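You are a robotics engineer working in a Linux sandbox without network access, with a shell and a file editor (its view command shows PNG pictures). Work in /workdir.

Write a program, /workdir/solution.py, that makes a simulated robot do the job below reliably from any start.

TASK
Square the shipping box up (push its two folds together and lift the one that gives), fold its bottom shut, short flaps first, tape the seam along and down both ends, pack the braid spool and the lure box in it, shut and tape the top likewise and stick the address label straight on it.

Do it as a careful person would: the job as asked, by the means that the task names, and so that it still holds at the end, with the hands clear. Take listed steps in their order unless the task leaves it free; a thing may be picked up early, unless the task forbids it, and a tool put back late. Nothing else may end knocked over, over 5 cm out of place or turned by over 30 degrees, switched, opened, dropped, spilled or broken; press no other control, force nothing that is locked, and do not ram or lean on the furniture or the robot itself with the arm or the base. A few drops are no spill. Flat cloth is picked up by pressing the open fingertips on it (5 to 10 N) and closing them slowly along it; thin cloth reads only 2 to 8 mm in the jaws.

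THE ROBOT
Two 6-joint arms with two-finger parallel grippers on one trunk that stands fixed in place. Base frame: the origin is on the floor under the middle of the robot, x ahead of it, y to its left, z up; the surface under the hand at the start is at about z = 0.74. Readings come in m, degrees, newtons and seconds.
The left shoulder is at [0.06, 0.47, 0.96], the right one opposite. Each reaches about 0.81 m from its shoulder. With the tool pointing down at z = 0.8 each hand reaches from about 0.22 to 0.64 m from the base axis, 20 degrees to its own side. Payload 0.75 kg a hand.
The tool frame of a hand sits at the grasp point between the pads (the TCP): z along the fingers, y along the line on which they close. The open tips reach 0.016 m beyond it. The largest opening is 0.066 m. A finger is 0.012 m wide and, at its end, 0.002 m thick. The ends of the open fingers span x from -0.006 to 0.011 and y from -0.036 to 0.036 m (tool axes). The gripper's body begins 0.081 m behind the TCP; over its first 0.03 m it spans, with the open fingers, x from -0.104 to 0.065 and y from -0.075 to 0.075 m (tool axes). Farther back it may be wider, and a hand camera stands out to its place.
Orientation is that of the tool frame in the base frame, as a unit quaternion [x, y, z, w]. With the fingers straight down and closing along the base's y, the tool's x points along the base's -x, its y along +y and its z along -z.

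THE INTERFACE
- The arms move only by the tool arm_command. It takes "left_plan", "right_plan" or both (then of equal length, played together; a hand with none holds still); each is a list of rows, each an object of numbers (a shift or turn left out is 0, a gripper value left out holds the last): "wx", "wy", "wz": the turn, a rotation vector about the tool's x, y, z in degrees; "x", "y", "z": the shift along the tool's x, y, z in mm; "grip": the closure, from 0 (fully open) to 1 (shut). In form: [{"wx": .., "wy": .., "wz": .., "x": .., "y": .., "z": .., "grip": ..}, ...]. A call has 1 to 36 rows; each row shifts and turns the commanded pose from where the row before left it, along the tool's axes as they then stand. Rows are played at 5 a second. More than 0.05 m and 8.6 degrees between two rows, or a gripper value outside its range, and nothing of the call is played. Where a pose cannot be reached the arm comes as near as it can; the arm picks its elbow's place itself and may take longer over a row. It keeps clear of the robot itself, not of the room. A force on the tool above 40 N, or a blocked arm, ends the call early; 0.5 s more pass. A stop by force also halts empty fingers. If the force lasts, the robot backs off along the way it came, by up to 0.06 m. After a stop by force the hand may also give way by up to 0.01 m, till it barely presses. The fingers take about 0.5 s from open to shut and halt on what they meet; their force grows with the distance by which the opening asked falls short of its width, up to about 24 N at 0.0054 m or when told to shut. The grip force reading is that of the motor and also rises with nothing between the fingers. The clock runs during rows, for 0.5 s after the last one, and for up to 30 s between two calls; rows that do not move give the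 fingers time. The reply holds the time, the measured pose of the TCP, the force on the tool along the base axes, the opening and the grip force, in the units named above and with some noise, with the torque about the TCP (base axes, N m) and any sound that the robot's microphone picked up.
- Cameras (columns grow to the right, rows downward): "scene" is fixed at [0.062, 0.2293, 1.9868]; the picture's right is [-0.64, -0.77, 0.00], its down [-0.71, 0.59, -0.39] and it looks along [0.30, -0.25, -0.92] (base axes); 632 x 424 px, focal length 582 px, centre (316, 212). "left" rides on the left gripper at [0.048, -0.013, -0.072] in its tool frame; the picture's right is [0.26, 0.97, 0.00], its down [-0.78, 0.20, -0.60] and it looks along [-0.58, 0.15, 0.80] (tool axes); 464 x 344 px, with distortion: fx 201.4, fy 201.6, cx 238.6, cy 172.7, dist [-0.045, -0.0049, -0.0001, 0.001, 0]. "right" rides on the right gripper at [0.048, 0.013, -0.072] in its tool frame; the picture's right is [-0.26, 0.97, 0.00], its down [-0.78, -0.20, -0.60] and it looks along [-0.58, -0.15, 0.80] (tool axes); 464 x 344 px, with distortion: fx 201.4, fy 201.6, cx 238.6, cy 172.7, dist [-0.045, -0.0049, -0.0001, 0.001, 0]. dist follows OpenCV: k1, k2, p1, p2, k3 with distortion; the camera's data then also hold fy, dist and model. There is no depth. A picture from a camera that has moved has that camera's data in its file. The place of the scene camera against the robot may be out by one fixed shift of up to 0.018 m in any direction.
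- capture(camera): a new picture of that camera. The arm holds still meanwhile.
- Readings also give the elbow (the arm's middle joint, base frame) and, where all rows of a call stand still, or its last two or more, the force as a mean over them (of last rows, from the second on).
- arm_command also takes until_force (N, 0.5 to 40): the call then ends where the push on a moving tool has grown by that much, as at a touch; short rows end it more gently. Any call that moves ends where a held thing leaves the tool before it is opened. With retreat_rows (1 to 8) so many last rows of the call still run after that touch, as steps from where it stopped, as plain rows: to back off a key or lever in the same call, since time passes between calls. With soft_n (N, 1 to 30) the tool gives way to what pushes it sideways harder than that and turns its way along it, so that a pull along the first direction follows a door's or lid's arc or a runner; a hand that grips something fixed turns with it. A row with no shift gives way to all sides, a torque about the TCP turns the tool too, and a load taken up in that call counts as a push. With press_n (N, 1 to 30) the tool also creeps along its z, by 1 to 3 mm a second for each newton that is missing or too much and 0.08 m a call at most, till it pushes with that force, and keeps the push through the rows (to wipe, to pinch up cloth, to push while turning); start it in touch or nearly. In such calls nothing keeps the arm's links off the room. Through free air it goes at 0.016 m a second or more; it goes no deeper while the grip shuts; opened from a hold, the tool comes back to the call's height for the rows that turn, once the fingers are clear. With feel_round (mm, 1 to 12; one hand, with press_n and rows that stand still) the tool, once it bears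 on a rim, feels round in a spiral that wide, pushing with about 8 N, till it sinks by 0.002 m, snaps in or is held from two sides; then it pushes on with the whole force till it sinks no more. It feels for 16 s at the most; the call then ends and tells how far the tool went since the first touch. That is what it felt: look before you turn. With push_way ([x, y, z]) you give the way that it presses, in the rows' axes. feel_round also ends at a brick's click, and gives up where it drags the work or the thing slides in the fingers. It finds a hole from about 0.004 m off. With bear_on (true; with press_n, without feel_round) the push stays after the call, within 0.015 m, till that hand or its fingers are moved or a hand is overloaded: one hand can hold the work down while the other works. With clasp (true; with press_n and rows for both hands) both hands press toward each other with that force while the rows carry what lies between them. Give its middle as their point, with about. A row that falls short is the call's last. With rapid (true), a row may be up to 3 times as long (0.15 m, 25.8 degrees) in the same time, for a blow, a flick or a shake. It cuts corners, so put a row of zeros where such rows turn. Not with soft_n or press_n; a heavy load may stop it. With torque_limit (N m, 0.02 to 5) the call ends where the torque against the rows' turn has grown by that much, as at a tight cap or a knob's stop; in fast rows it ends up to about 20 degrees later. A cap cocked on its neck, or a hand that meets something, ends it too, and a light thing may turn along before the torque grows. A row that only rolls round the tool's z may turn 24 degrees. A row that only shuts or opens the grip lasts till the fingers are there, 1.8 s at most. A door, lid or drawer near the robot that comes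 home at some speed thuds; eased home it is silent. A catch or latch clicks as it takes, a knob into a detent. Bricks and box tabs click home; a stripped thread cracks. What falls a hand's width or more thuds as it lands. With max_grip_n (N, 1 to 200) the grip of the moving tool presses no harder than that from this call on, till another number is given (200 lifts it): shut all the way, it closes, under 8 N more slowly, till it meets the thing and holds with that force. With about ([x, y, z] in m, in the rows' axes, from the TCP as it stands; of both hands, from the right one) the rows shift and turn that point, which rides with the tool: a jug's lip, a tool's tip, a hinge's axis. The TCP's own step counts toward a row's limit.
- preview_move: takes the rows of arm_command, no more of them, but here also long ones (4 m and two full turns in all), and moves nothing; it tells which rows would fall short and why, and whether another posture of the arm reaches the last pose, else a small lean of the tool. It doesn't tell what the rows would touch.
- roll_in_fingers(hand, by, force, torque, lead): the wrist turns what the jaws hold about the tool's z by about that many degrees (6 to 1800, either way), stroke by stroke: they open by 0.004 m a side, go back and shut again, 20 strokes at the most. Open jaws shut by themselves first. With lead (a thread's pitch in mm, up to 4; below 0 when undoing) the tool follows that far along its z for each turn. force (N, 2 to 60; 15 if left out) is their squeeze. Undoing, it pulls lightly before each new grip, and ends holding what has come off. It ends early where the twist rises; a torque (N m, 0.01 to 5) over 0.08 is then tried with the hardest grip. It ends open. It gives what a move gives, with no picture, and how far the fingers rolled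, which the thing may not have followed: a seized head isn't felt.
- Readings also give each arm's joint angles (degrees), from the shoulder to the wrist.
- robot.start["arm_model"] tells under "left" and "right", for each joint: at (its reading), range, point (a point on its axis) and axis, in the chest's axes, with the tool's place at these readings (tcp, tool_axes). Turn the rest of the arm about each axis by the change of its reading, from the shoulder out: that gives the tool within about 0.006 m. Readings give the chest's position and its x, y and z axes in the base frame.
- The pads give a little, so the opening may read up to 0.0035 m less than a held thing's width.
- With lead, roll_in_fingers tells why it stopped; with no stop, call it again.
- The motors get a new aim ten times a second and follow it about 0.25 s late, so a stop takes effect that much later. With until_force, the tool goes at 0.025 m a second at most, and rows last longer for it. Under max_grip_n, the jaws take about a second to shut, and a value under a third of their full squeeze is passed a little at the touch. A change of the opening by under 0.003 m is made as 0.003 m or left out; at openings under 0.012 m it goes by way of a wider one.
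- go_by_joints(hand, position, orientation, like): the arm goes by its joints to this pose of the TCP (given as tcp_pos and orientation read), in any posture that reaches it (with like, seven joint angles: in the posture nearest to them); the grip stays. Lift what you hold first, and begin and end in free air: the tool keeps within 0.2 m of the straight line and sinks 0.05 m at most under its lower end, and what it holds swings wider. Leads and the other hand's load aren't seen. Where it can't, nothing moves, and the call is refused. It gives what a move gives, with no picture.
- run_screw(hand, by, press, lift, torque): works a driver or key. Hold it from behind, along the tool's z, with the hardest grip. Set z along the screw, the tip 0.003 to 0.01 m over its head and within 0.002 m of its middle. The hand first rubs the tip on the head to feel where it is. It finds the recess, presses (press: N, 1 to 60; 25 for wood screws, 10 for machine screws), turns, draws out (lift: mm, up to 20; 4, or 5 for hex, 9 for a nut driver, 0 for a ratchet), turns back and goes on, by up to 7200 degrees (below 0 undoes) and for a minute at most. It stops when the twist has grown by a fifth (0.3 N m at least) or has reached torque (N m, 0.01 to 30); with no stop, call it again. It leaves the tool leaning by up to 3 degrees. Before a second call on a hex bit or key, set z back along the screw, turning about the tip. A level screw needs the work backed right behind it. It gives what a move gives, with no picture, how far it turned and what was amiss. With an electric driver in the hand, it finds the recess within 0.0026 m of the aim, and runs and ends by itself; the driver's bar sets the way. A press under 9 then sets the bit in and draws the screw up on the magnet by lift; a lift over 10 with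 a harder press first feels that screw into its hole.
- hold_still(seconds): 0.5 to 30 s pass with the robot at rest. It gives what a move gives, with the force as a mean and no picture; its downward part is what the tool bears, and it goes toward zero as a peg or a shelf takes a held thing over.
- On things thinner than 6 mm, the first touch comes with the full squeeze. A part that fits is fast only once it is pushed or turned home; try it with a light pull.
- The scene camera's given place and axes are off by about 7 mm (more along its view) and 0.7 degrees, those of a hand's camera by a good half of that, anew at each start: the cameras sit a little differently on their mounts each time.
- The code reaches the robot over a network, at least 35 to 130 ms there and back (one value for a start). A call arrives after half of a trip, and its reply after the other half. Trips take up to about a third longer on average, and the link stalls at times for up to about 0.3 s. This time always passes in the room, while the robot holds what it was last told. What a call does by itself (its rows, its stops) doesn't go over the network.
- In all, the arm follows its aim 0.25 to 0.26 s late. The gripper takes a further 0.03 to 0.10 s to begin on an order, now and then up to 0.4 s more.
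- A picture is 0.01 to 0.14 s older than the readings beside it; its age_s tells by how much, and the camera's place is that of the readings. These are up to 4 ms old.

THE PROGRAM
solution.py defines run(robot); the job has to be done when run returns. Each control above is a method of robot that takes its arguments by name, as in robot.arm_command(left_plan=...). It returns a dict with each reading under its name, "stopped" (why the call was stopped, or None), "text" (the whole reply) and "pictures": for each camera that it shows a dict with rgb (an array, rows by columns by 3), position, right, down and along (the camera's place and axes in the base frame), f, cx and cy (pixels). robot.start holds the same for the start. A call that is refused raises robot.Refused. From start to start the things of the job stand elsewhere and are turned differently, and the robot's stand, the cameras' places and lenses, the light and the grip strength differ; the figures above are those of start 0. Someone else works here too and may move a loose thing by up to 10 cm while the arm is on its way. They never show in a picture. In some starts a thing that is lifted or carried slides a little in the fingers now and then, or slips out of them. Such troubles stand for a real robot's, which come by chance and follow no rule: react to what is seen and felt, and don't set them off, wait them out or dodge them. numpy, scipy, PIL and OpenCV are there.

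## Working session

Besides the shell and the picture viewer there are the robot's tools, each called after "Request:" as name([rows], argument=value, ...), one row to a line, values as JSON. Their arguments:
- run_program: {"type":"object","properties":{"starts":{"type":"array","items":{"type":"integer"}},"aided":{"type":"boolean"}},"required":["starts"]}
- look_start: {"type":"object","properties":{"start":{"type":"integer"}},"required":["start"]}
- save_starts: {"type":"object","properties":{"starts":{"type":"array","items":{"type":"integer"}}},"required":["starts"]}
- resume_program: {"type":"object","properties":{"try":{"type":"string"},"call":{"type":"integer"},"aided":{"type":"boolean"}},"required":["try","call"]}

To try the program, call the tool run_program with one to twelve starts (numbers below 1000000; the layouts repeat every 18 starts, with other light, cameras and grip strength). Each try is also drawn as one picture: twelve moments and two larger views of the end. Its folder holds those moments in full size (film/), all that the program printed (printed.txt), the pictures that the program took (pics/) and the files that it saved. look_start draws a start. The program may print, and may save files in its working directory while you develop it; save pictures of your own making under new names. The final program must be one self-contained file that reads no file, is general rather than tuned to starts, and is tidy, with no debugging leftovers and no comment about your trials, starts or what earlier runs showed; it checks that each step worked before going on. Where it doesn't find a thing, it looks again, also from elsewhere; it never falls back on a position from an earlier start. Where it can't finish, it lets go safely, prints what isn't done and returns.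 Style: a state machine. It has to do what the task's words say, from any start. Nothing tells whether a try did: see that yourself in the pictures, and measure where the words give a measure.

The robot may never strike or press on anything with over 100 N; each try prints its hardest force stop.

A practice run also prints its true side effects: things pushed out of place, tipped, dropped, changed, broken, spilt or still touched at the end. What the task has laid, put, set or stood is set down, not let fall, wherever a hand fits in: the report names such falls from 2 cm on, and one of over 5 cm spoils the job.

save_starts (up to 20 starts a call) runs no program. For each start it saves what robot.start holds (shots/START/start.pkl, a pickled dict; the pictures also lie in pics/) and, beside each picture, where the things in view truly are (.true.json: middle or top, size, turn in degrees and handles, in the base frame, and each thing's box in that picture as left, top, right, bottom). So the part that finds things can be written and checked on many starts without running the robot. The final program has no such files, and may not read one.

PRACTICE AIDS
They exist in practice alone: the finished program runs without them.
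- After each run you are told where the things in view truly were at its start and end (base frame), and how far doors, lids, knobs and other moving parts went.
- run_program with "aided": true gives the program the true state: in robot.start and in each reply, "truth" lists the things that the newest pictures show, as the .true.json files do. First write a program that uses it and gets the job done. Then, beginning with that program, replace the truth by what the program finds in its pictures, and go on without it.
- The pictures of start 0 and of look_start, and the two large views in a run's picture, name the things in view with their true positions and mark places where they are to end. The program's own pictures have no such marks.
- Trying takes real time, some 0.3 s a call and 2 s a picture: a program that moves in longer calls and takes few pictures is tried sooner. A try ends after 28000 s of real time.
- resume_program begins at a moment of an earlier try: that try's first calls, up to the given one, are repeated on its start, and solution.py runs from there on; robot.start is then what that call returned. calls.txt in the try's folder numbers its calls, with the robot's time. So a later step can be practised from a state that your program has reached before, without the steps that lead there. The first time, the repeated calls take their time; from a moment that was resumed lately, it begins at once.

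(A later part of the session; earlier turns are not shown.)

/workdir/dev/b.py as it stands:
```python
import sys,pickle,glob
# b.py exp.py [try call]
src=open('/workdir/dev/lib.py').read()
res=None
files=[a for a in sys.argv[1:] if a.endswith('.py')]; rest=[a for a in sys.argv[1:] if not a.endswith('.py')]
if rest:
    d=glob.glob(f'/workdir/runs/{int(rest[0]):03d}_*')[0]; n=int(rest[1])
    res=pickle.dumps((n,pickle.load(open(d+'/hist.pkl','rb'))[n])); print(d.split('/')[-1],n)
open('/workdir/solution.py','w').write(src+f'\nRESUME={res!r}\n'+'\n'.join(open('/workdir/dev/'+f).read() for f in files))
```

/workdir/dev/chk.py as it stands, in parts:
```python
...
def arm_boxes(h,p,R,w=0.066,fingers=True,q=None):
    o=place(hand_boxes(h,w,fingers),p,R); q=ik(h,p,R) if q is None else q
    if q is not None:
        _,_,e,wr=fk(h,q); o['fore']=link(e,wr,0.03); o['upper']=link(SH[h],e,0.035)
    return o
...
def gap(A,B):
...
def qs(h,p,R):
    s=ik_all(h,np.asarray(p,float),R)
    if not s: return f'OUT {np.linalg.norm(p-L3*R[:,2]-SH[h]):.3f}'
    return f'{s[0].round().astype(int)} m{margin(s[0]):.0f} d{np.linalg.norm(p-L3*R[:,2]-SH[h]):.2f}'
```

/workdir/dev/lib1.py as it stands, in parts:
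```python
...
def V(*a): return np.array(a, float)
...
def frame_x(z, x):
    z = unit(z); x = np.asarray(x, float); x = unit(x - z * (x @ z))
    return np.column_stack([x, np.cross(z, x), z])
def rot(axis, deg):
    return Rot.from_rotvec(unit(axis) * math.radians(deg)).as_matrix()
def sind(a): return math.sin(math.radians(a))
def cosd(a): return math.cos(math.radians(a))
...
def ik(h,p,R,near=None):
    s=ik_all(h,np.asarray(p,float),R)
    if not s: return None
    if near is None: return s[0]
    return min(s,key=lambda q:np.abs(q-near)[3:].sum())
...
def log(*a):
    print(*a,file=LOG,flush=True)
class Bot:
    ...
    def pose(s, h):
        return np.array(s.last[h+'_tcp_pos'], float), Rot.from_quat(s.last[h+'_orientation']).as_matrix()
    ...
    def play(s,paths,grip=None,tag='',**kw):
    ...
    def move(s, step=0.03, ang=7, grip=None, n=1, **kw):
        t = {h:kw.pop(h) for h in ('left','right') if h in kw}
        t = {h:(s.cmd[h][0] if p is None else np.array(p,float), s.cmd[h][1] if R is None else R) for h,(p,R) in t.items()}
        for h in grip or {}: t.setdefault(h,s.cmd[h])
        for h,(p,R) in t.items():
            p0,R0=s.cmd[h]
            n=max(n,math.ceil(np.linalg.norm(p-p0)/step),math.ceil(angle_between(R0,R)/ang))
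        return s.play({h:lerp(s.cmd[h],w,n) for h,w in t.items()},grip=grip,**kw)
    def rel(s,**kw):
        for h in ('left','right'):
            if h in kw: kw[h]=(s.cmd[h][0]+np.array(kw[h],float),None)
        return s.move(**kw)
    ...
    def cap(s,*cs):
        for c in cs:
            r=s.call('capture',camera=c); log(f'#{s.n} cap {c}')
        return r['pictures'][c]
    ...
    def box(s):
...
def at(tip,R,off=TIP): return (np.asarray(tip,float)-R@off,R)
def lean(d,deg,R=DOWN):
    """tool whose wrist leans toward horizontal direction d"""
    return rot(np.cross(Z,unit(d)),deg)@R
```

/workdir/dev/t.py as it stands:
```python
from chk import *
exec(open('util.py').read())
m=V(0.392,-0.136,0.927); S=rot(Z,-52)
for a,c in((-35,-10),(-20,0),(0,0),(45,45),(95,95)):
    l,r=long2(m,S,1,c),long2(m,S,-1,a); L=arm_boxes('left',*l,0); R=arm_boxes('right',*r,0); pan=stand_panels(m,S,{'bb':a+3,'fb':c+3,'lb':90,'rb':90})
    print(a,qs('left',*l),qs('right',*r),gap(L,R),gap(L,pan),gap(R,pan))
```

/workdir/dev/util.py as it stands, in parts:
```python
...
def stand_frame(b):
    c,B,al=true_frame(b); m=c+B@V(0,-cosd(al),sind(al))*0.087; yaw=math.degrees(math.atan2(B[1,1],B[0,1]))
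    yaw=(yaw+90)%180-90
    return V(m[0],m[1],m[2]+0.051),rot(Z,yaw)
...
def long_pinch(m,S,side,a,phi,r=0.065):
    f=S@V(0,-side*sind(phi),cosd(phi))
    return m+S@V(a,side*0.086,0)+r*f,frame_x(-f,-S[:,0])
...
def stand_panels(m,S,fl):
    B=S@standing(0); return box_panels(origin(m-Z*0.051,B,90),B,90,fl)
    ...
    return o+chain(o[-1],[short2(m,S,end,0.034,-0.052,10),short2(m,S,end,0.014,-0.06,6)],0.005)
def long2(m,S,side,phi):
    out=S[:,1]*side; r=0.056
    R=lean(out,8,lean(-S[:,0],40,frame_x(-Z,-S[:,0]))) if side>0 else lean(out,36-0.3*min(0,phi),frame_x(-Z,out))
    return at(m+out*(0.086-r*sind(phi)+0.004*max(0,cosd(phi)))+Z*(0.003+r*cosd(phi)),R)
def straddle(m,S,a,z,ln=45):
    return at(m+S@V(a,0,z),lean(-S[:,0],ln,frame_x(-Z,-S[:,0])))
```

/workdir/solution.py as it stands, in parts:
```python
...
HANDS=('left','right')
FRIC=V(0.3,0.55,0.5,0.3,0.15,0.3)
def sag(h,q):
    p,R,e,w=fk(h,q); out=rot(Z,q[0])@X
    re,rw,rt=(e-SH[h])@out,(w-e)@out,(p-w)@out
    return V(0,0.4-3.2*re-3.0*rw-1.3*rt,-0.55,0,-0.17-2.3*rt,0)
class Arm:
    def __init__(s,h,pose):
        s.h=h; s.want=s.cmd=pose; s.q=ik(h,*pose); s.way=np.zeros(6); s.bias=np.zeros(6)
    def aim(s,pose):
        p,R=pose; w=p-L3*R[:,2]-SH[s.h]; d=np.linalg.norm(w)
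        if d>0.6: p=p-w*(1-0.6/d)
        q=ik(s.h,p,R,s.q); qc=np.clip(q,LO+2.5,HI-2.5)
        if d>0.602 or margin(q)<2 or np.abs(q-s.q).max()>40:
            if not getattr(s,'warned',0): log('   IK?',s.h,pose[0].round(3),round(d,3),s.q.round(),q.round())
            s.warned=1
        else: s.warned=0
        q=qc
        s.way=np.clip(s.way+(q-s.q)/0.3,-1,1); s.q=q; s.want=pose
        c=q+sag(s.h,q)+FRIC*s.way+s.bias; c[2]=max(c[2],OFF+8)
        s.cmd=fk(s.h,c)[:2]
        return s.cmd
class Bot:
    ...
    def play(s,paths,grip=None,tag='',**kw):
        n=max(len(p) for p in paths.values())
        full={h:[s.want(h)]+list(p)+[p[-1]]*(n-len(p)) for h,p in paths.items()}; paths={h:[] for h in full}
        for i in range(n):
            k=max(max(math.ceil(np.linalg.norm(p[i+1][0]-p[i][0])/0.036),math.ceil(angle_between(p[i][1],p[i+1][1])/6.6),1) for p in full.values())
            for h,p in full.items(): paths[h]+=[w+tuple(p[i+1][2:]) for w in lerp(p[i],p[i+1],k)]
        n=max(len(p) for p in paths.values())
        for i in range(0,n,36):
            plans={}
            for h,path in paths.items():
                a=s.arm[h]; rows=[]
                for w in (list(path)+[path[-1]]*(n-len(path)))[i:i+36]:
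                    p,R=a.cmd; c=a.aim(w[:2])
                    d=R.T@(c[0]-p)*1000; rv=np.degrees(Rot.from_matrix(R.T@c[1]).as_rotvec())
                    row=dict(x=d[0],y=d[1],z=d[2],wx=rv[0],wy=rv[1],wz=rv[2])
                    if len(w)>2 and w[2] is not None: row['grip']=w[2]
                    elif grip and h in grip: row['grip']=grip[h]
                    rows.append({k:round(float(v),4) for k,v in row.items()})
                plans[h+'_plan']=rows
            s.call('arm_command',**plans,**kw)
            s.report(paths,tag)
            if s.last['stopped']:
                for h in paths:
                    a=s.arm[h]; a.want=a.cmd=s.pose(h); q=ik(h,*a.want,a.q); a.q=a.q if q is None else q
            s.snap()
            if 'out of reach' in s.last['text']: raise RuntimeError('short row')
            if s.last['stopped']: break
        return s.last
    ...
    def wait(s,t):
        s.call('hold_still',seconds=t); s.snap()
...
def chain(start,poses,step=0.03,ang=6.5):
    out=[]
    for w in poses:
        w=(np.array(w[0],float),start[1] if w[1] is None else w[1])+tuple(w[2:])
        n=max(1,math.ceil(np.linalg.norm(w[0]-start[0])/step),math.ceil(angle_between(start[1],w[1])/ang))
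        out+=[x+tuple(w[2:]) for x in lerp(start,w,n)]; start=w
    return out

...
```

```bash
cd /workdir/dev && python3 - <<'E'
s=open('lib.py').read()
s=s.replace("s.way=np.zeros(6); s.bias=np.zeros(6)","s.way=np.zeros(6); s.bias=np.zeros(6); s.load=np.zeros(6); s.load_to=np.zeros(6)")
s=s.replace("c=q+sag(s.h,q)+FRIC*s.way+s.bias;","s.load=s.load+np.clip(s.load_to-s.load,-0.7,0.7)\n        c=q+sag(s.h,q)+FRIC*s.way+s.bias+s.load;")
s=s.replace("    def rel(s,**kw):",'''    def track(s,paths,every=3,extra=1,tag='track',**kw):
        n=max(len(p) for p in paths.values())
        paths={h:list(p)+[p[-1]]*(n+extra*every-len(p)) for h,p in paths.items()}
        for i in range(0,n+extra*every,every):
            s.play({h:p[i:i+every] for h,p in paths.items()},tag=tag,**kw)
            if s.last['stopped']: break
            for h in paths:
                a=s.arm[h]; q=ik(h,*s.pose(h),a.q)
                if q is not None: a.load_to=np.clip(a.load+0.9*(a.q-q),-LOAD,LOAD)
    def relax(s,*hs):
        for h in hs or HANDS: s.arm[h].load_to=np.zeros(6)
    def rel(s,**kw):''')
s=s.replace("def sag(h,q):","LOAD=V(7,0.5,0.5,7,3,0)\ndef sag(h,q):")
s=s.replace("/0.036)","/0.034)").replace("/6.6),1)","/6.2),1)")
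open('lib.py','w').write(s)
s=open('util.py').read()
s=s.replace("R=lean(out,8,lean(-S[:,0],40","R=lean(out,16,lean(-S[:,0],45")
open('util.py','w').write(s)
E
cat > f4.py <<'E'
def exp(b):
    m,S=stand_frame(b); log(m,S[:,0]); b.mem.update(m=m,S=S)
    L=lambda a:long2(m,S,1,a); R=lambda a:long2(m,S,-1,a); up=lambda w,z,o=0:(w[0]+Z*z+S[:,1]*o,w[1])
    b.move(left=up(L(-10),0.06,0.015),right=up(R(-35),0.09,-0.035)); b.move(left=up(L(-10),0,0.015),right=up(R(-35),0,-0.035)); b.box()
    b.move(left=L(0),right=R(-35)); b.box()
    for k0,k1 in ((0,6),(6,12),(12,18),(18,24)):
        b.track({'left':[L(max(k*2,-35+k*5.4)) for k in range(k0+1,k1+1)],'right':[R(-35+k*5.4) for k in range(k0+1,k1+1)]},extra=k1==24); b.box()
    b.cap('scene'); b.wait(6); b.box(); b.relax()
    b.rel(left=(0,0.03,0.08),right=(-0.03,-0.03,0.08),step=0.012); b.cap('scene'); b.box()
E
python3 t.py; python3 b.py util.py f4.py 38 79
```

```text
-35 [-49  38  57 -21  41   7] m32 d0.56 [ 55 -25 141 -35  22  45] m37 d0.26 190:rail/f0+ -4:cam/fb -2:f0+/bb
-20 [-50  38  58 -20  41   6] m32 d0.56 [ 53 -21 135 -22  28  32] m43 d0.29 161:rail/hous -3:cam/fb -2:f0-/bb
0 [-50  38  58 -20  41   6] m32 d0.56 [ 51 -16 126 -14  35  22] m52 d0.33 129:rail/hous -3:cam/fb -1:f0-/bb
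45 [-54  38  60 -16  37   0] m32 d0.55 [ 49  -7 121 -13  31  20] m57 d0.35 64:rail/hous -2:f0-/fb 5:f0-/bb
95 [-56  41  64 -17  30   0] m29 d0.54 [ 49   0 122 -16  23  24] m56 d0.35 40:rail/rail -2:f0-/fb -1:f0+/bb
038_start4 79
```

Request:
resume_program(try="038_start4", call=79, aided=true)

```text
start 4: the program ran to its end; ended at 184 s after 16 calls; force stops 0; side effects: none; picture: runs/040_start4/film.png
truly, at the start (base frame, m): shipping box middle [0.45, -0.09, 0.742], turned -90.0 degrees; braid spool middle [0.41, 0.085, 0.76], turned -173.0 degrees; shipping box inside top [0.405, -0.09, 0.828], turned -90.0 degrees; lure box middle [0.389, 0.234, 0.757], turned -20.0 degrees; address label middle [0.57, 0.14, 0.815], turned -90.0 degrees; shipping box front bottom flap middle [0.356, -0.09, 0.742], turned to 0.0 degrees (shut 90.0, open 0.0); shipping box left bottom flap middle [0.36, -0.055, 0.749], turned to 0.0 degrees (shut 90.0, open 0.0); shipping box back bottom flap middle [0.356, -0.26, 0.752], turned to 0.0 degrees (shut 90.0, open 0.0); shipping box left wall middle [0.45, -0.055, 0.749], turned to 2.0 degrees (shut 90.0, open 0.0); shipping box back wall middle [0.45, -0.26, 0.752], turned to 178.0 degrees (shut 90.0, open 0.0); label feeder middle [0.596, 0.14, 0.777], turned -90.0 degrees; shipping box left top flap middle [0.54, -0.055, 0.749], turned to 0.0 degrees (shut 90.0, open 0.0); shipping box front top flap middle [0.544, -0.09, 0.742], turned to 0.0 degrees (shut 90.0, open 0.0); shipping box back top flap middle [0.544, -0.26, 0.752], turned to 0.0 degrees (shut 90.0, open 0.0); black crank grip middle [0.48, 0.485, 0.766], turned -90.0 degrees; gold cap nut middle [0.55, 0.5, 0.757], turned -90.0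 degrees
truly, at the end (base frame, m): shipping box middle [0.382, -0.156, 0.876], turned 143.0 degrees; braid spool middle [0.41, 0.085, 0.76], turned -173.0 degrees; shipping box inside top [0.33, -0.225, 0.921], turned 143.0 degrees; lure box middle [0.389, 0.234, 0.757], turned -20.0 degrees; address label middle [0.57, 0.14, 0.815], turned -90.0 degrees; shipping box front bottom flap middle [0.385, -0.152, 0.97], turned to -6.1 degrees (shut 90.0, open 0.0); shipping box back bottom flap middle [0.289, -0.274, 0.963], turned to 32.8 degrees (shut 90.0, open 0.0); shipping box right bottom flap middle [0.265, -0.178, 0.925], turned to 87.5 degrees (shut 90.0, open 0.0); shipping box left bottom flap middle [0.392, -0.271, 0.924], turned to 88.5 degrees (shut 90.0, open 0.0); shipping box right wall middle [0.231, -0.151, 0.876], turned to 88.7 degrees (shut 90.0, open 0.0); shipping box back wall middle [0.275, -0.292, 0.876], turned to 91.3 degrees (shut 90.0, open 0.0); shipping box left wall middle [0.426, -0.297, 0.876], turned to 88.7 degrees (shut 90.0, open 0.0); shipping box front top flap middle [0.382, -0.156, 0.783], turned to 0.1 degrees (shut 90.0, open 0.0); shipping box right top flap middle [0.231, -0.151, 0.787], turned to 0.2 degrees (shut 90.0, open 0.0); shipping box back top flap middle [0.276, -0.291, 0.783], turned to 2.2 degrees (shut 90.0, open 0.0); shipping box left top flap middle [0.426, -0.297, 0.787], turned to -0.3 degrees (shut 90.0, open 0.0)
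truly, parts that move: shipping box front bottom flap turns from 90 (shut) to 0 (open) degrees: 0 at the start, -19.2 to 13.8 on the way, -6.1 at the end; shipping box left bottom flap turns from 90 (shut) to 0 (open) degrees: 0 at the start, 0 to 94.5 on the way, 88.5 at the end; shipping box back bottom flap turns from 90 (shut) to 0 (open) degrees: 0 at the start, -35 to 66.5 on the way, 32.8 at the end; shipping box left wall turns from 90 (shut) to 0 (open) degrees: 2 at the start, 2 to 90.9 on the way, 88.7 at the end; shipping box back wall turns from 90 (shut) to 0 (open) degrees: 178 at the start, 89.1 to 178 on the way, 91.3 at the end; shipping box left top flap turns from 90 (shut) to 0 (open) degrees: 0 at the start, -0.3 to 0 on the way, -0.3 at the end; shipping box front top flap turns from 90 (shut) to 0 (open) degrees: 0 at the start, -7.5 to 1.2 on the way, 0.1 at the end; shipping box back top flap turns from 90 (shut) to 0 (open) degrees: 0 at the start, 0 to 11.2 on the way, 2.2 at the end
```

```bash
cd /workdir/dev && ./L | cut -c1-150; ./P 2 1 scene
```

```text
/workdir/runs/040_start4
[ 0.39265217 -0.13648012  0.927     ] [ 0.61434764 -0.78903547  0.        ]
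#80  l 480 -54 1060 e 1 1 4 F -9 8 -2 w0
#80  r 261 -239 1078 e 1 0 1 F 3 3 2 w0
#81  l 480 -55 995 e 1 0 -1 F 3 -5 1 w0
#81  r 260 -238 986 e 0 1 -1 F 2 0 4 w0
    BOX[0.464, -0.083, 0.876] y128 t90 babof=-35 batf=1 ftf=1 lbof=94 lw=88 rbof=95 rw=88
#82  l 463 -67 992 e 4 3 -5 F 10 -8 0 w0
#82  r 287 -218 984 e -1 0 -2 F -4 -3 -3 w0
    BOX[0.461, -0.084, 0.876] y129 t90 babof=-29 batf=1 fbof=3 ftf=1 lbof=94 lw=88 rbof=94 rw=88
#83 track l 465 -67 992 e 10 7 -5 F 10 -7 0 w0
#83 track r 299 -211 990 e -1 -1 -4 F -5 -5 -3 w0
#84 track l 457 -72 995 e 7 5 -1 F 11 -8 0 w0
#84 track r 311 -199 998 e -1 0 -1 F -6 -6 -4 w0
    BOX[0.465, -0.075, 0.878] y139 t90 babof=-6 batf=1 fbof=8 ftf=1 lbof=93 lw=88 rbof=91 rw=88
#85 track l 448 -80 995 e 3 1 1 F 10 -5 0 w0
#85 track r 324 -189 998 e 0 0 1 F -6 -6 -1 w0
#86 track l 446 -82 992 e 9 6 3 F 9 -2 2 w0
#86 track r 335 -180 991 e -2 0 -1 F -8 -6 -1 w0
    BOX[0.455, -0.085, 0.876] y139 t90 babof=37 batf=2 fbof=9 ftf=1 lbof=89 lw=88 rbof=88 rw=88
#87 track l 442 -88 990 e 15 8 10 F 6 7 4 w0
#87 track r 347 -172 982 e 0 0 0 F -10 -6 1 w0
#88 track l 378 -124 964 e -41 -22 -3 F 0 -1 3 w0
#88 track r 358 -166 971 e 3 0 2 F -5 -5 -1 w0
    BOX[0.385, -0.134, 0.876] y145 t90 babof=40 batf=2 fbof=1 ftf=-2 lbof=89 lw=91 rbof=87 rw=91
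#89 track l 386 -123 959 e -28 -17 7 F 0 -2 7 w0
#89 track r 364 -158 962 e 4 4 8 F 2 3 6 w0
#90 track l 397 -119 956 e -15 -12 19 F -3 -1 12 w0
#90 track r 363 -161 940 e 2 0 1 F 4 5 8 w0
#91 track l 412 -109 952 e 0 -2 15 F -4 2 12 w0
#91 track r 363 -162 938 e 2 -1 -1 F 5 4 7 w0
    BOX[0.381, -0.157, 0.876] y143 t90 babof=66 batf=6 fbof=-18 ftf=-7 lbof=88 lw=89 rbof=89 rw=89
    BOX[0.381, -0.158, 0.876] y143 t90 babof=66 batf=7 fbof=-19 ftf=-8 lbof=88 lw=89 rbof=89 rw=89
#94  l 413 -76 1012 e 1 1 -4 F 2 -2 -3 w0
#94  r 331 -191 1017 e 0 0 -1 F 1 -1 -4 w0
    BOX[0.382, -0.156, 0.876] y143 t90 babof=33 batf=2 fbof=-6 lbof=88 lw=89 rbof=88 rw=89
```

```bash
cd /workdir/dev && ls ../runs/040_start4/film; python3 - <<'E'
import cv2,glob,numpy as np
f=sorted(glob.glob('/workdir/runs/040_start4/film/*.png'))
im=[cv2.imread(x) for x in f]; print(im[0].shape)
sel=[im[i] for i in (3,5,6,7)]
cv2.imwrite('/tmp/a.png',np.vstack([np.hstack(sel[:2]),np.hstack(sel[2:])]))
E
grep -h ' l ' ../runs/040_start4/log.txt | cut -c1-150
```

```text
00_154s.png
01_154s.png
02_154s.png
03_163s.png
04_163s.png
05_172s.png
06_172s.png
07_175s.png
08_175s.png
09_184s.png
10_184s.png
11_184s.png
(400, 640, 3)
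#80  l 480 -54 1060 e 1 1 4 F -9 8 -2 w0 |q -47 39 45 -19 53 4 r 0 -1 0
#81  l 480 -55 995 e 1 0 -1 F 3 -5 1 w0 |q -47 38 57 -23 42 9 r 0 0 0
#82  l 463 -67 992 e 4 3 -5 F 10 -8 0 w0 |q -50 38 57 -20 41 6 r 1 0 0
#83 track l 465 -67 992 e 10 7 -5 F 10 -7 0 w0 |q -50 38 57 -19 41 5 r 1 0 1
#84 track l 457 -72 995 e 7 5 -1 F 11 -8 0 w0 |q -51 38 57 -19 40 4 r 0 0 1
#85 track l 448 -80 995 e 3 1 1 F 10 -5 0 w0 |q -52 38 58 -18 40 3 r 0 0 0
#86 track l 446 -82 992 e 9 6 3 F 9 -2 2 w0 |q -53 38 58 -17 39 2 r 0 0 1
#87 track l 442 -88 990 e 15 8 10 F 6 7 4 w0 |q -54 38 60 -16 37 0 r -1 -1 1
#88 track l 378 -124 964 e -41 -22 -3 F 0 -1 3 w0 |q -55 39 61 -16 34 -1 r 0 1 -4
#89 track l 386 -123 959 e -28 -17 7 F 0 -2 7 w0 |q -56 40 62 -16 32 -1 r -1 0 -2
#90 track l 397 -119 956 e -15 -12 19 F -3 -1 12 w0 |q -56 41 64 -17 30 0 r -2 0 -1
#91 track l 412 -109 952 e 0 -2 15 F -4 2 12 w0 |q -56 41 64 -17 30 0 r -1 -1 0
#94  l 413 -76 1012 e 1 1 -4 F 2 -2 -3 w0 |q -54 32 64 -16 39 -1 r 0 0 0
```

View /tmp/a.png

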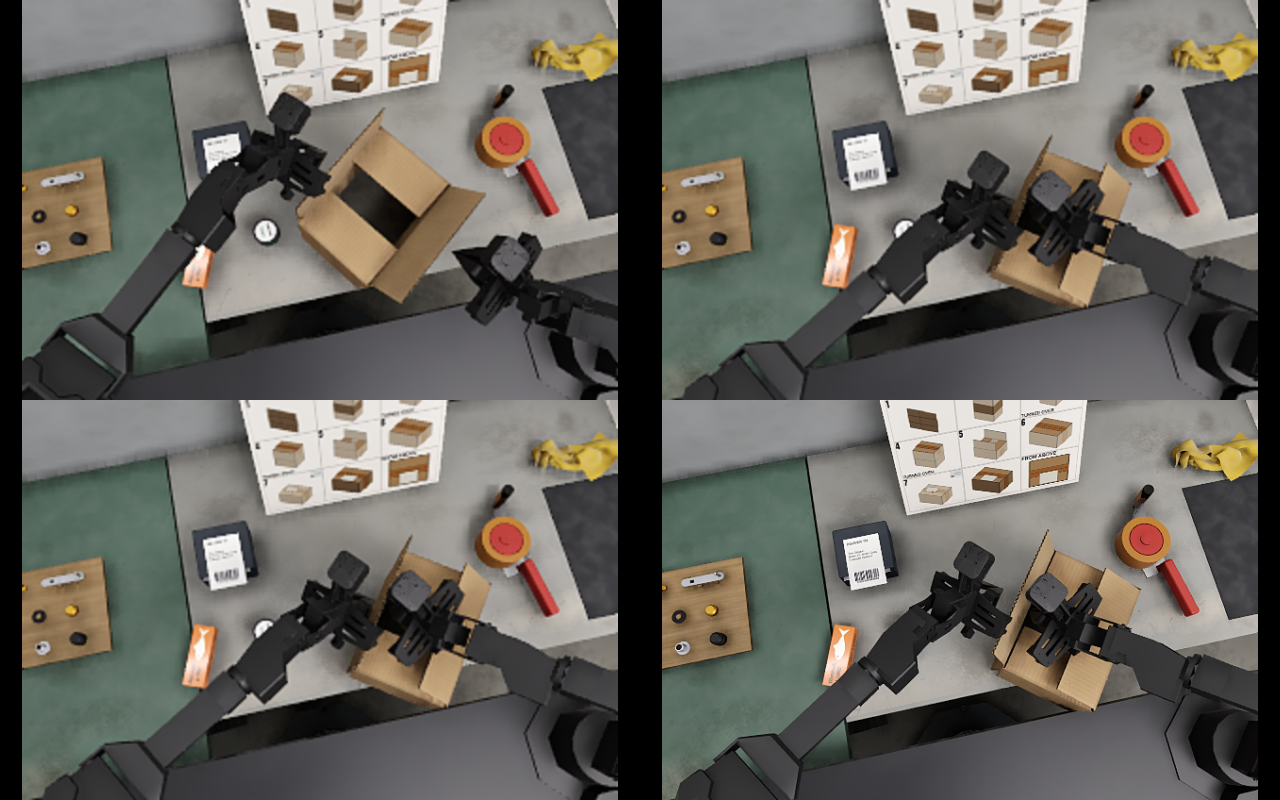

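```bash
cd /workdir/dev && python3 - <<'E'
s=open('util.py').read()
s=s.replace("R=lean(out,16,lean(-S[:,0],45","R=lean(out,22,lean(-S[:,0],32")
s=s.replace("return at(m+out*(0.086-r*sind(phi)+0.004*max(0,cosd(phi)))+Z*(0.003+r*cosd(phi)),R)","return at(m-S[:,0]*0.075+out*(0.086-r*sind(phi)+0.004*max(0,cosd(phi)))+Z*(0.003+r*cosd(phi)),R)").replace("r=0.056\n","r=0.06\n")
open('util.py','w').write(s)
E
cat > f4.py <<'E'
def exp(b):
    m,S=stand_frame(b); log(m,S[:,0]); b.mem.update(m=m,S=S)
    L=lambda a:long2(m,S,1,a); R=lambda a:long2(m,S,-1,a); up=lambda w,z,o=0:(w[0]+Z*z+S[:,1]*o,w[1])
    b.move(left=up(L(-10),0.06,0.015),right=up(R(-35),0.09,-0.035)); b.move(left=up(L(-10),0,0.015),right=up(R(-35),0,-0.035)); b.box()
    b.move(left=L(0),right=R(-35)); b.box()
    for k0,k1 in ((0,4),(4,8),(8,12),(12,16),(16,20),(20,24)):
        b.track({'left':[L(k*3.95) for k in range(k0+1,k1+1)],'right':[R(-35+130*(k/24)**1.5) for k in range(k0+1,k1+1)]},every=2,extra=k1==24); b.box()
        if k1==8: b.cap('left','right')
    b.cap('scene'); b.wait(6); b.box(); b.relax()
    b.rel(left=(0,0.03,0.08),right=(-0.03,-0.03,0.08),step=0.012); b.cap('scene'); b.box()
E
python3 t.py; python3 b.py util.py f4.py 38 79
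```

```text
-35 [-45  29  68 -27  55  11] m41 d0.53 [ 74 -18 135 -51  33  72] m43 d0.28 204:rail/hous -2:f1-/fb -2:f0+/bb
-20 [-47  29  68 -27  54   9] m41 d0.53 [ 70 -16 129 -38  36  57] m49 d0.31 171:rail/hous -0:f1-/fb -2:f0+/bb
0 [-47  29  68 -27  54   9] m41 d0.53 [ 66 -11 121 -25  40  43] m57 d0.35 136:rail/hous -0:f1-/fb -1:f0-/bb
45 [-52  29  71 -25  49   5] m41 d0.53 [ 62  -3 115 -24  36  40] m63 d0.37 56:rail/hous -1:f0-/fb 5:f0-/bb
95 [-54  31  76 -27  41   7] m39 d0.51 [ 61   5 116 -29  28  45] m62 d0.37 26:rail/hous -2:f0+/rb -2:f0-/rb
038_start4 79
```

Request:
resume_program(try="038_start4", call=79, aided=true)

```text
start 4: the program ran to its end; ended at 186 s after 22 calls; force stops 0; side effects: none; picture: runs/041_start4/film.png
truly, at the start (base frame, m): shipping box middle [0.45, -0.09, 0.742], turned -90.0 degrees; braid spool middle [0.41, 0.085, 0.76], turned -173.0 degrees; shipping box inside top [0.405, -0.09, 0.828], turned -90.0 degrees; lure box middle [0.389, 0.234, 0.757], turned -20.0 degrees; address label middle [0.57, 0.14, 0.815], turned -90.0 degrees; shipping box front bottom flap middle [0.356, -0.09, 0.742], turned to 0.0 degrees (shut 90.0, open 0.0); shipping box left bottom flap middle [0.36, -0.055, 0.749], turned to 0.0 degrees (shut 90.0, open 0.0); shipping box back bottom flap middle [0.356, -0.26, 0.752], turned to 0.0 degrees (shut 90.0, open 0.0); shipping box left wall middle [0.45, -0.055, 0.749], turned to 2.0 degrees (shut 90.0, open 0.0); shipping box back wall middle [0.45, -0.26, 0.752], turned to 178.0 degrees (shut 90.0, open 0.0); label feeder middle [0.596, 0.14, 0.777], turned -90.0 degrees; shipping box left top flap middle [0.54, -0.055, 0.749], turned to 0.0 degrees (shut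 90.0, open 0.0); shipping box front top flap middle [0.544, -0.09, 0.742], turned to 0.0 degrees (shut 90.0, open 0.0); shipping box back top flap middle [0.544, -0.26, 0.752], turned to 0.0 degrees (shut 90.0, open 0.0); black crank grip middle [0.48, 0.485, 0.766], turned -90.0 degrees; gold cap nut middle [0.55, 0.5, 0.757], turned -90.0 degrees
truly, at the end (base frame, m): shipping box middle [0.407, -0.084, 0.774], turned 163.0 degrees; braid spool middle [0.41, 0.085, 0.76], turned -173.0 degrees; lure box middle [0.389, 0.234, 0.757], turned -20.0 degrees; address label middle [0.57, 0.14, 0.815], turned -90.0 degrees; shipping box back bottom flap middle [0.41, -0.06, 0.992], turned to -44.7 degrees (shut 90.0, open 0.0); shipping box back wall middle [0.389, -0.127, 0.941], turned to 91.5 degrees (shut 90.0, open 0.0); shipping box back top flap middle [0.363, -0.214, 0.916], turned to -0.1 degrees (shut 90.0, open 0.0); shipping box right bottom flap middle [0.337, -0.036, 0.872], turned to 85.1 degrees (shut 90.0, open 0.0); shipping box right wall middle [0.282, -0.07, 0.857], turned to 88.5 degrees (shut 90.0, open 0.0); shipping box right top flap middle [0.257, -0.153, 0.833], turned to 0.6 degrees (shut 90.0, open 0.0); shipping box left bottom flap middle [0.487, -0.084, 0.869], turned to 87.8 degrees (shut 90.0, open 0.0); shipping box front bottom flap middle [0.43, -0.01, 0.82], turned to 33.2 degrees (shut 90.0, open 0.0); shipping box left wall middle [0.515, -0.141, 0.857], turned to 88.5 degrees (shut 90.0, open 0.0); shipping box front top flap middle [0.38, -0.171, 0.751], turned to 3.4 degrees (shut 90.0, open 0.0); shipping box left top flap middle [0.49, -0.224, 0.833], turned to -0.7 degrees (shut 90.0, open 0.0); label feeder middle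 [0.596, 0.14, 0.777], turned -90.0 degrees
truly, parts that move: shipping box front bottom flap turns from 90 (shut) to 0 (open) degrees: 0 at the start, -0.4 to 72.5 on the way, 33.2 at the end; shipping box left bottom flap turns from 90 (shut) to 0 (open) degrees: 0 at the start, 0 to 94.5 on the way, 87.8 at the end; shipping box back bottom flap turns from 90 (shut) to 0 (open) degrees: 0 at the start, -66.8 to 0 on the way, -44.7 at the end; shipping box left wall turns from 90 (shut) to 0 (open) degrees: 2 at the start, 2 to 89.4 on the way, 88.5 at the end; shipping box back wall turns from 90 (shut) to 0 (open) degrees: 178 at the start, 90.6 to 178 on the way, 91.5 at the end; shipping box left top flap turns from 90 (shut) to 0 (open) degrees: 0 at the start, -0.7 to 0 on the way, -0.7 at the end; shipping box front top flap turns from 90 (shut) to 0 (open) degrees: 0 at the start, 0 to 7.5 on the way, 3.4 at the end; shipping box back top flap turns from 90 (shut) to 0 (open) degrees: 0 at the start, -0.6 to 1.2 on the way, -0.1 at the end
```

```bash
cd /workdir/dev && ./L | cut -c1-150; ./P 2 1
```

```text
/workdir/runs/041_start4
[ 0.39265217 -0.13648012  0.927     ] [ 0.61434764 -0.78903547  0.        ]
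#80  l 438 4 1064 e 2 1 3 F -8 6 -2 w0
#80  r 212 -181 1080 e 0 1 0 F 2 5 2 w0
#81  l 438 4 1003 e 2 1 2 F -1 -1 2 w0
#81  r 212 -181 989 e -1 1 -1 F 2 1 4 w0
    BOX[0.464, -0.083, 0.876] y128 t90 babof=-35 batf=1 ftf=1 lbof=94 lw=88 rbof=95 rw=88
#82  l 420 -10 998 e 3 2 -5 F 9 -7 0 w0
#82  r 239 -160 989 e -1 1 -2 F -4 -6 0 w0
    BOX[0.467, -0.08, 0.876] y128 t90 babof=-32 fbof=4 ftf=1 lbof=93 lw=88 rbof=94 rw=88
#83 track l 419 -11 998 e 9 6 -4 F 10 -5 1 w0
#83 track r 241 -158 990 e -1 1 -2 F -4 -6 0 w0
#84 track l 405 -21 1000 e 2 1 0 F 9 -6 0 w0
#84 track r 245 -157 992 e -2 -1 -3 F -4 -8 -3 w0
    BOX[0.457, -0.085, 0.877] y138 t83 babof=-24 fbof=6 ftf=1 lbof=90 lw=88 rbof=88 rw=88
#85 track l 405 -21 1000 e 8 6 2 F 9 -2 2 w0
#85 track r 251 -152 998 e -1 -1 -1 F -5 -9 -4 w0
#86 track l 404 -23 996 e 13 9 2 F 11 0 1 w0
#86 track r 257 -146 998 e -2 -1 -3 F -7 -9 -3 w0
    BOX[0.45, -0.092, 0.874] y137 t74 babof=-24 fbof=18 ftf=1 lbof=90 lw=88 rbof=87 rw=88
#89 track l 392 -31 990 e 7 5 2 F 9 4 1 w0
#89 track r 266 -139 1003 e -2 0 0 F -9 -10 -2 w0
#90 track l 371 -45 985 e -9 -5 2 F 4 6 1 w0
#90 track r 280 -133 1002 e 2 -2 0 F -8 -9 0 w0
    BOX[0.438, -0.093, 0.855] y137 t59 babof=-34 fbof=63 ftf=3 lbof=89 lw=88 rbof=87 rw=88
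#91 track l 370 -47 976 e -6 -3 -1 F 4 3 2 w0
#91 track r 288 -124 1000 e 1 0 1 F -6 -8 1 w0
#92 track l 348 -61 971 e -24 -14 2 F 1 1 2 w0
#92 track r 298 -114 995 e 2 3 3 F -3 -3 0 w0
    BOX[0.45, -0.081, 0.842] y137 t51 babof=-35 fbof=34 ftf=5 lbof=88 lw=88 rbof=87 rw=88
#93 track l 360 -54 962 e -9 -6 0 F 0 1 3 w0
#93 track r 308 -108 986 e 3 2 4 F -4 -3 4 w0
#94 track l 369 -50 955 e 1 1 1 F -1 4 3 w0
#94 track r 314 -101 981 e 2 2 12 F -3 -5 10 w0
    BOX[0.459, -0.071, 0.828] y137 t44 babof=-43 fbof=34 ftf=7 lbof=88 lw=89 rbof=103 rw=89
#95 track l 373 -49 948 e 6 3 2 F 2 3 4 w0
#95 track r 320 -94 980 e 3 6 26 F -6 -8 23 w0
#96 track l 372 -49 942 e 5 2 5 F 4 1 7 w0
#96 track r 324 -89 980 e 6 10 42 F -7 -4 37 w0
#97 track l 372 -49 941 e 5 2 3 F 5 0 6 w0
#97 track r 324 -89 980 e 6 10 42 F -6 -4 37 w0
    BOX[0.463, -0.066, 0.821] y137 t40 babof=-67 fbof=34 ftf=6 lbof=88 lw=89 rbof=120 rw=89
    BOX[0.463, -0.066, 0.821] y137 t40 babof=-67 fbof=34 ftf=6 lbof=88 lw=89 rbof=120 rw=89
#100  l 369 -21 1015 e 3 1 -2 F 0 0 -3 w0
#100  r 288 -128 1016 e -1 1 -1 F 1 0 -3 w0
    BOX[0.411, -0.078, 0.777] y161 t17 babof=-45 fbof=33 lbof=88 lw=88 rbof=85 rw=88
```

```bash
cd /workdir/dev && python3 - <<'E'
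s=open('util.py').read()
a=s.index('def long2'); e=s.index('def straddle')
s=s[:a]+'''def long2(m,S,side,phi,a=None,dz=0):
    out=S[:,1]*side; r=0.062; a=a if a is not None else (-0.05 if side>0 else -0.01)
    R=lean(out,26,lean(-S[:,0],28,frame_x(-Z,-S[:,0]+0.6*out))) if side>0 else lean(out,38-0.3*min(0,phi),frame_x(-Z,out))
    return at(m+S[:,0]*a+out*(0.086-r*sind(phi)+0.004*max(0,cosd(phi)))+Z*(0.003+r*cosd(phi)+dz),R)
'''+s[e:]
open('util.py','w').write(s)
E
cat > t.py <<'E'
from chk import *
exec(open('util.py').read())
m=V(0.39,-0.115,0.927); S=rot(Z,-35)
for a,c in((-20,-10),(-20,0),(-20,45),(-20,92),(15,92)):
    l,r=long2(m,S,1,c),long_pinch(m,S,-1,0,a); L=arm_boxes('left',*l,0); R=arm_boxes('right',*r,0); pan=stand_panels(m,S,{'bb':a,'fb':c+3,'lb':90,'rb':90})
    print(a,qs('left',*l),qs('right',*r),gap(L,R),gap(L,pan),gap(R,pan))
for a,c in((-15,90),(0,90),(45,90),(92,90)):
    l,r=long2(m,S,1,c),long2(m,S,-1,a); L=arm_boxes('left',*l,0); R=arm_boxes('right',*r,0); pan=stand_panels(m,S,{'bb':a+3,'fb':c+3,'lb':90,'rb':90})
    print(a,qs('left',*l),qs('right',*r),gap(L,R),gap(L,pan),gap(R,pan))
E
python3 t.py
cat > f4.py <<'E'
def exp(b):
    m,S=stand_frame(b); log(m,S[:,0])
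    up=lambda w,z,o=0:(w[0]+Z*z+S[:,1]*o,w[1]); back=lambda w,d:(w[0]-w[1][:,2]*d,w[1])
    r=long_pinch(m,S,-1,0.0,-35); b.move(left=(V(0.36,0.05,1.06),lean(Y,20)),right=back(r,0.07),grip={'right':0}); b.move(right=r,step=0.015); b.move(grip={'right':1},n=4); b.box()
    m1=V(0.39,-0.115,0.927); S1=rot(Z,-35)
    b.play({'right':[long_pinch(m_,S_,-1,0,-33) for m_,S_ in chain((m,S),[(m+Z*0.012,S),(m1+Z*0.012,S1),(m1,S1)],0.01,5)]}); b.cap('scene'); b.box()
    m,S=stand_frame(b); log(m,S[:,0]); b.mem.update(m=m,S=S)
    L=lambda a,dz=0:long2(m,S,1,a,dz=dz); R=lambda a,dz=0:long2(m,S,-1,a,dz=dz); P=lambda a,dz=-0.004:up(long_pinch(m1,S1,-1,0,a),dz)
    b.move(left=up(L(-10),0.05,0.015),right=P(-33)); b.move(left=up(L(-10),0,0.015)); b.move(left=L(0)); b.box()
    for k0,k1 in ((0,6),(6,12),(12,18)):
        b.track({'left':[L(k*5.1) for k in range(k0+1,k1+1)],'right':[P(-33+min(k*2,13)) for k in range(k0+1,k1+1)]},every=2,extra=k1==18); b.box()
    b.relax(); b.move(left=L(90,-0.016),n=8); b.box()
    b.play({'right':[P(a) for a in range(-16,17,4)]}); b.box(); b.wait(2)
    b.play({'right':[P(a) for a in range(12,-1,-4)]}); b.move(grip={'right':0.2},n=4); b.box()
    b.move(right=back(P(0),0.05)); b.move(right=up(R(-10),0.07,-0.02),grip={'right':1}); b.move(right=up(R(-10),0.0,-0.02)); b.cap('scene'); b.box()
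    for k0,k1 in ((0,6),(6,12),(12,18)):
        b.track({'right':[R(-10+k*5.7) for k in range(k0+1,k1+1)]},every=3,extra=0); b.box()
    b.relax(); b.move(right=R(90,-0.014),n=5); b.box()
    b.cap('scene'); b.wait(6); b.box()
    b.rel(left=(0,0.03,0.08),right=(-0.03,-0.03,0.08),step=0.012); b.cap('scene'); b.box()
E
python3 b.py util.py f4.py 38 79
```

```text
-20 [-48  23  77 -21  48  21] m47 d0.51 [ 43  -7 114   5  53  75] m64 d0.38 150:rail/rail -2:f0-/fb -3:f1+/bb
-20 [-49  23  76 -20  48  19] m47 d0.51 [ 43  -7 114   5  53  75] m64 d0.38 141:rail/rail 0:f0-/fb -3:f1+/bb
-20 [-55  27  74 -17  45  13] m43 d0.52 [ 43  -7 114   5  53  75] m64 d0.38 106:rail/rail 1:f0-/fb -3:f1+/bb
-20 [-57  30  77 -18  38  13] m40 d0.51 [ 43  -7 114   5  53  75] m64 d0.38 79:hous/rail -2:f0+/rb -3:f1+/bb
15 [-57  30  77 -18  38  13] m40 d0.51 [47 22 74 -2 99 82] m27 d0.52 9:hous/rail -2:f0+/rb -3:f1+/bb
-15 [-57  30  77 -17  38  13] m40 d0.51 [ 41 -19 132  21  28 -29] m46 d0.30 128:f2-/f0+ -2:f0+/fb -2:f0-/bb
0 [-57  30  77 -17  38  13] m40 d0.51 [ 43 -15 125  14  33 -22] m53 d0.33 108:hous/hous -2:f0+/fb -0:f0+/bb
45 [-57  30  77 -17  38  13] m40 d0.51 [ 44  -5 119  13  30 -20] m59 d0.36 60:hous/hous -2:f0+/fb 5:f0+/bb
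92 [-57  30  77 -17  38  13] m40 d0.51 [ 45   3 119  17  21 -24] m59 d0.36 25:hous/hous -2:f0+/fb -1:f0+/bb
038_start4 79
```

Request:
resume_program(try="038_start4", call=79, aided=true)

```text
start 4: the program ran to its end; ended at 213 s after 38 calls; force stops 0; side effects: none; picture: runs/042_start4/film.png
truly, at the start (base frame, m): shipping box middle [0.45, -0.09, 0.742], turned -90.0 degrees; braid spool middle [0.41, 0.085, 0.76], turned -173.0 degrees; shipping box inside top [0.405, -0.09, 0.828], turned -90.0 degrees; lure box middle [0.389, 0.234, 0.757], turned -20.0 degrees; address label middle [0.57, 0.14, 0.815], turned -90.0 degrees; shipping box front bottom flap middle [0.356, -0.09, 0.742], turned to 0.0 degrees (shut 90.0, open 0.0); shipping box left bottom flap middle [0.36, -0.055, 0.749], turned to 0.0 degrees (shut 90.0, open 0.0); shipping box back bottom flap middle [0.356, -0.26, 0.752], turned to 0.0 degrees (shut 90.0, open 0.0); shipping box left wall middle [0.45, -0.055, 0.749], turned to 2.0 degrees (shut 90.0, open 0.0); shipping box back wall middle [0.45, -0.26, 0.752], turned to 178.0 degrees (shut 90.0, open 0.0); label feeder middle [0.596, 0.14, 0.777], turned -90.0 degrees; shipping box left top flap middle [0.54, -0.055, 0.749], turned to 0.0 degrees (shut 90.0, open 0.0); shipping box front top flap middle [0.544, -0.09, 0.742], turned to 0.0 degrees (shut 90.0, open 0.0); shipping box back top flap middle [0.544, -0.26, 0.752], turned to 0.0 degrees (shut 90.0, open 0.0); black crank grip middle [0.48, 0.485, 0.766], turned -90.0 degrees; gold cap nut middle [0.55, 0.5, 0.757], turned -90.0 degrees
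truly, at the end (base frame, m): shipping box middle [0.433, -0.045, 0.876], turned 144.0 degrees; shipping box inside top [0.383, -0.116, 0.921], turned 144.0 degrees; lure box middle [0.389, 0.234, 0.757], turned -20.0 degrees; address label middle [0.57, 0.14, 0.815], turned -90.0 degrees; shipping box back bottom flap middle [0.351, -0.157, 0.953], turned to 52.9 degrees (shut 90.0, open 0.0); shipping box front bottom flap middle [0.413, -0.073, 0.953], turned to 53.4 degrees (shut 90.0, open 0.0); shipping box right bottom flap middle [0.318, -0.07, 0.925], turned to 88.0 degrees (shut 90.0, open 0.0); shipping box back wall middle [0.33, -0.185, 0.876], turned to 90.7 degrees (shut 90.0, open 0.0); shipping box left bottom flap middle [0.446, -0.161, 0.924], turned to 88.6 degrees (shut 90.0, open 0.0); shipping box right wall middle [0.283, -0.044, 0.876], turned to 89.3 degrees (shut 90.0, open 0.0); shipping box back top flap middle [0.331, -0.185, 0.783], turned to 0.4 degrees (shut 90.0, open 0.0); shipping box right top flap middle [0.283, -0.044, 0.787], turned to 0.2 degrees (shut 90.0, open 0.0); shipping box front top flap middle [0.433, -0.045, 0.783], turned to 0.6 degrees (shut 90.0, open 0.0); shipping box left top flap middle [0.481, -0.186, 0.787], turned to -0.3 degrees (shut 90.0, open 0.0); label feeder middle [0.596, 0.14, 0.777], turned -90.0 degrees; red tape gun middle [0.464, -0.491, 0.769], turned 10.0 degrees
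truly, parts that move: shipping box front bottom flap turns from 90 (shut) to 0 (open) degrees: 0 at the start, -0.4 to 90.3 on the way, 53.4 at the end; shipping box left bottom flap turns from 90 (shut) to 0 (open) degrees: 0 at the start, 0 to 94.5 on the way, 88.6 at the end; shipping box back bottom flap turns from 90 (shut) to 0 (open) degrees: 0 at the start, -35.5 to 90.3 on the way, 52.9 at the end; shipping box left wall turns from 90 (shut) to 0 (open) degrees: 2 at the start, 2 to 90.3 on the way, 89.3 at the end; shipping box back wall turns from 90 (shut) to 0 (open) degrees: 178 at the start, 89.7 to 178 on the way, 90.7 at the end; shipping box left top flap turns from 90 (shut) to 0 (open) degrees: 0 at the start, -0.3 to 0 on the way, -0.3 at the end; shipping box front top flap turns from 90 (shut) to 0 (open) degrees: 0 at the start, 0 to 8.1 on the way, 0.6 at the end; shipping box back top flap turns from 90 (shut) to 0 (open) degrees: 0 at the start, -7.8 to 1.2 on the way, 0.4 at the end
```

```bash
cd /workdir/dev && ./L | cut -c1-150; ./P 2 1 scene
```

```text
/workdir/runs/042_start4
[ 0.39265217 -0.13648012  0.927     ] [ 0.61434764 -0.78903547  0.        ]
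#80  l 360 51 1055 e 0 1 -5 F 1 -2 -1 w0
#80  r 265 -236 1037 e 1 1 -1 F 4 3 1 w66
#81  r 296 -212 979 e 0 1 -1 F 1 1 4 w66
#82  r 297 -212 979 e 2 1 -2 F -1 0 3 w2
    BOX[0.463, -0.082, 0.876] y128 t90 babof=-36 batf=1 ftf=1 lbof=89 lw=88 rbof=87 rw=88
#83  r 323 -214 983 e 2 0 2 F 1 0 5 w2
    BOX[0.435, -0.044, 0.876] y146 t90 babof=-32 lbof=89 lw=88 rbof=86 rw=88
[ 0.38438305 -0.11379852  0.927     ] [ 0.82896444 -0.55930131  0.        ]
#85  l 405 20 1056 e 0 1 2 F 2 -2 2 w0
#85  r 324 -212 982 e 4 2 5 F 0 0 9 w2
#86  l 407 20 1006 e 2 1 2 F 1 0 3 w0
#87  l 390 -4 1007 e -1 -2 2 F -5 5 0 w0
    BOX[0.437, -0.041, 0.876] y146 t90 babof=-33 batf=-2 fbof=1 ftf=2 lbof=89 lw=88 rbof=86 rw=88
#88 track l 390 -7 1007 e 6 4 3 F -4 8 -1 w0
#88 track r 325 -209 984 e 3 2 4 F -4 -4 4 w2
#89 track l 387 -15 1004 e 9 5 3 F -2 9 1 w0
#89 track r 326 -206 986 e 1 1 4 F -5 -6 7 w2
#90 track l 382 -24 1002 e 9 5 6 F 2 9 5 w0
#90 track r 327 -204 986 e -1 0 3 F -6 -6 10 w2
    BOX[0.435, -0.044, 0.876] y146 t90 babof=-21 fbof=16 lbof=89 lw=88 rbof=86 rw=88
#91 track l 375 -34 997 e 7 3 7 F 4 7 5 w0
#91 track r 327 -202 987 e -1 1 3 F -8 -6 10 w2
#92 track l 364 -44 987 e 1 -1 5 F 5 5 6 w0
#92 track r 327 -202 987 e -1 1 3 F -8 -7 11 w2
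#93 track l 357 -49 976 e -2 -1 3 F 6 2 6 w0
#93 track r 328 -201 987 e 0 2 3 F -5 -3 12 w2
    BOX[0.431, -0.04, 0.876] y146 t90 babof=-19 fbof=61 lbof=89 lw=90 rbof=88 rw=90
#94 track l 353 -53 964 e -3 0 1 F 7 3 7 w0
#94 track r 328 -201 987 e 0 2 3 F -9 -5 12 w2
#95 track l 350 -57 954 e -5 -1 3 F 4 2 7 w0
#95 track r 328 -201 987 e 0 2 3 F -10 -4 11 w2
#96 track l 347 -60 948 e -7 -4 8 F 2 3 10 w0
#96 track r 329 -200 987 e 1 3 3 F -6 -1 12 w2
#97 track l 346 -61 948 e -7 -4 7 F -1 6 10 w0
#97 track r 329 -201 987 e 1 3 3 F -7 -2 9 w2
    BOX[0.43, -0.038, 0.876] y146 t90 babof=-19 fbof=90 ftf=2 lbof=90 lw=90 rbof=90 rw=90
#98  l 351 -64 948 e -3 -7 22 F -2 4 15 w0
    BOX[0.435, -0.041, 0.876] y146 t90 babof=-19 batf=-1 fbof=90 ftf=1 lbof=90 lw=88 rbof=90 rw=88
#99  r 348 -169 983 e -3 1 -2 F -8 -8 -3 w2
    BOX[0.436, -0.041, 0.876] y146 t90 babof=17 batf=-1 fbof=90 ftf=1 lbof=90 lw=88 rbof=90 rw=88
#101  r 340 -182 988 e -1 3 0 F 5 5 1 w2
#102  r 341 -184 988 e 0 1 0 F 4 4 1 w53
    BOX[0.436, -0.041, 0.876] y146 t90 babof=2 fbof=90 ftf=1 lbof=90 lw=88 rbof=90 rw=88
#103  r 341 -184 1036 e 0 1 -2 F -1 0 -3 w53
#104  r 304 -216 1074 e 1 1 1 F 2 4 4 w0
#105  r 304 -216 1002 e 1 1 -2 F -1 2 4 w0
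    BOX[0.436, -0.042, 0.876] y146 t90 babof=2 fbof=90 ftf=1 lbof=90 lw=88 rbof=90 rw=88
#107 track r 326 -185 1000 e 1 0 -4 F -4 -5 -4 w0
#108 track r 335 -171 1000 e 1 -1 0 F -5 -7 -1 w0
    BOX[0.436, -0.042, 0.876] y146 t90 babof=23 fbof=90 ftf=1 lbof=90 lw=88 rbof=90 rw=88
#109 track r 345 -157 991 e 1 0 1 F -4 -9 1 w0
#110 track r 352 -146 978 e 1 -1 3 F -6 -8 3 w0
    BOX[0.436, -0.041, 0.876] y146 t90 babof=58 batf=-1 fbof=90 ftf=2 lbof=90 lw=88 rbof=90 rw=88
#111 track r 358 -137 964 e 3 2 5 F -1 -5 7 w0
#112 track r 360 -134 951 e 3 2 11 F -2 -5 17 w0
    BOX[0.439, -0.038, 0.876] y146 t90 babof=90 batf=-4 fbof=90 ftf=4 lbof=90 lw=88 rbof=90 rw=88
#113  r 364 -130 951 e 7 6 22 F -5 -6 20 w0
    BOX[0.442, -0.033, 0.876] y146 t90 babof=90 batf=-8 fbof=90 ftf=8 lbof=90 lw=88 rbof=90 rw=88
    BOX[0.442, -0.033, 0.876] y146 t90 babof=90 batf=-8 fbof=90 ftf=8 lbof=90 lw=88 rbof=90 rw=88
#116  l 355 -26 1005 e 2 0 -2 F 0 0 -4 w0
#116  r 328 -166 1008 e 1 1 -1 F 0 1 -2 w0
    BOX[0.433, -0.045, 0.876] y144 t90 babof=53 fbof=53 lbof=89 lw=89 rbof=88 rw=89
```

```bash
cd /workdir/dev && ls ../runs/026_start0/pics/*.png ../runs/027_start0/pics/*.png | tr '\n' ' '; python3 - <<'E'
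import cv2,glob,numpy as np
f=sorted(glob.glob('/workdir/runs/026_start0/pics/*left.png'))[1:]+sorted(glob.glob('/workdir/runs/027_start0/pics/*left.png'))[1:3]
im=[cv2.convertScaleAbs(cv2.imread(x),alpha=1.3,beta=10) for x in f][:6]
while len(im)<6: im.append(im[0]*0)
cv2.imwrite('/tmp/a.png',np.vstack([np.hstack(im[:3]),np.hstack(im[3:])]))
E
```

```text
../runs/026_start0/pics/000_left.png ../runs/026_start0/pics/000_right.png ../runs/026_start0/pics/000_scene.png ../runs/026_start0/pics/017_right.png ../runs/026_start0/pics/022_left.png ../runs/026_start0/pics/024_left.png ../runs/026_start0/pics/027_left.png ../runs/026_start0/pics/029_left.png ../runs/027_start0/pics/021_left.png ../runs/027_start0/pics/026_left.png ../runs/027_start0/pics/028_left.png ../runs/027_start0/pics/030_left.png ../runs/027_start0/pics/033_left.png ../runs/027_start0/pics/034_right.png 
```

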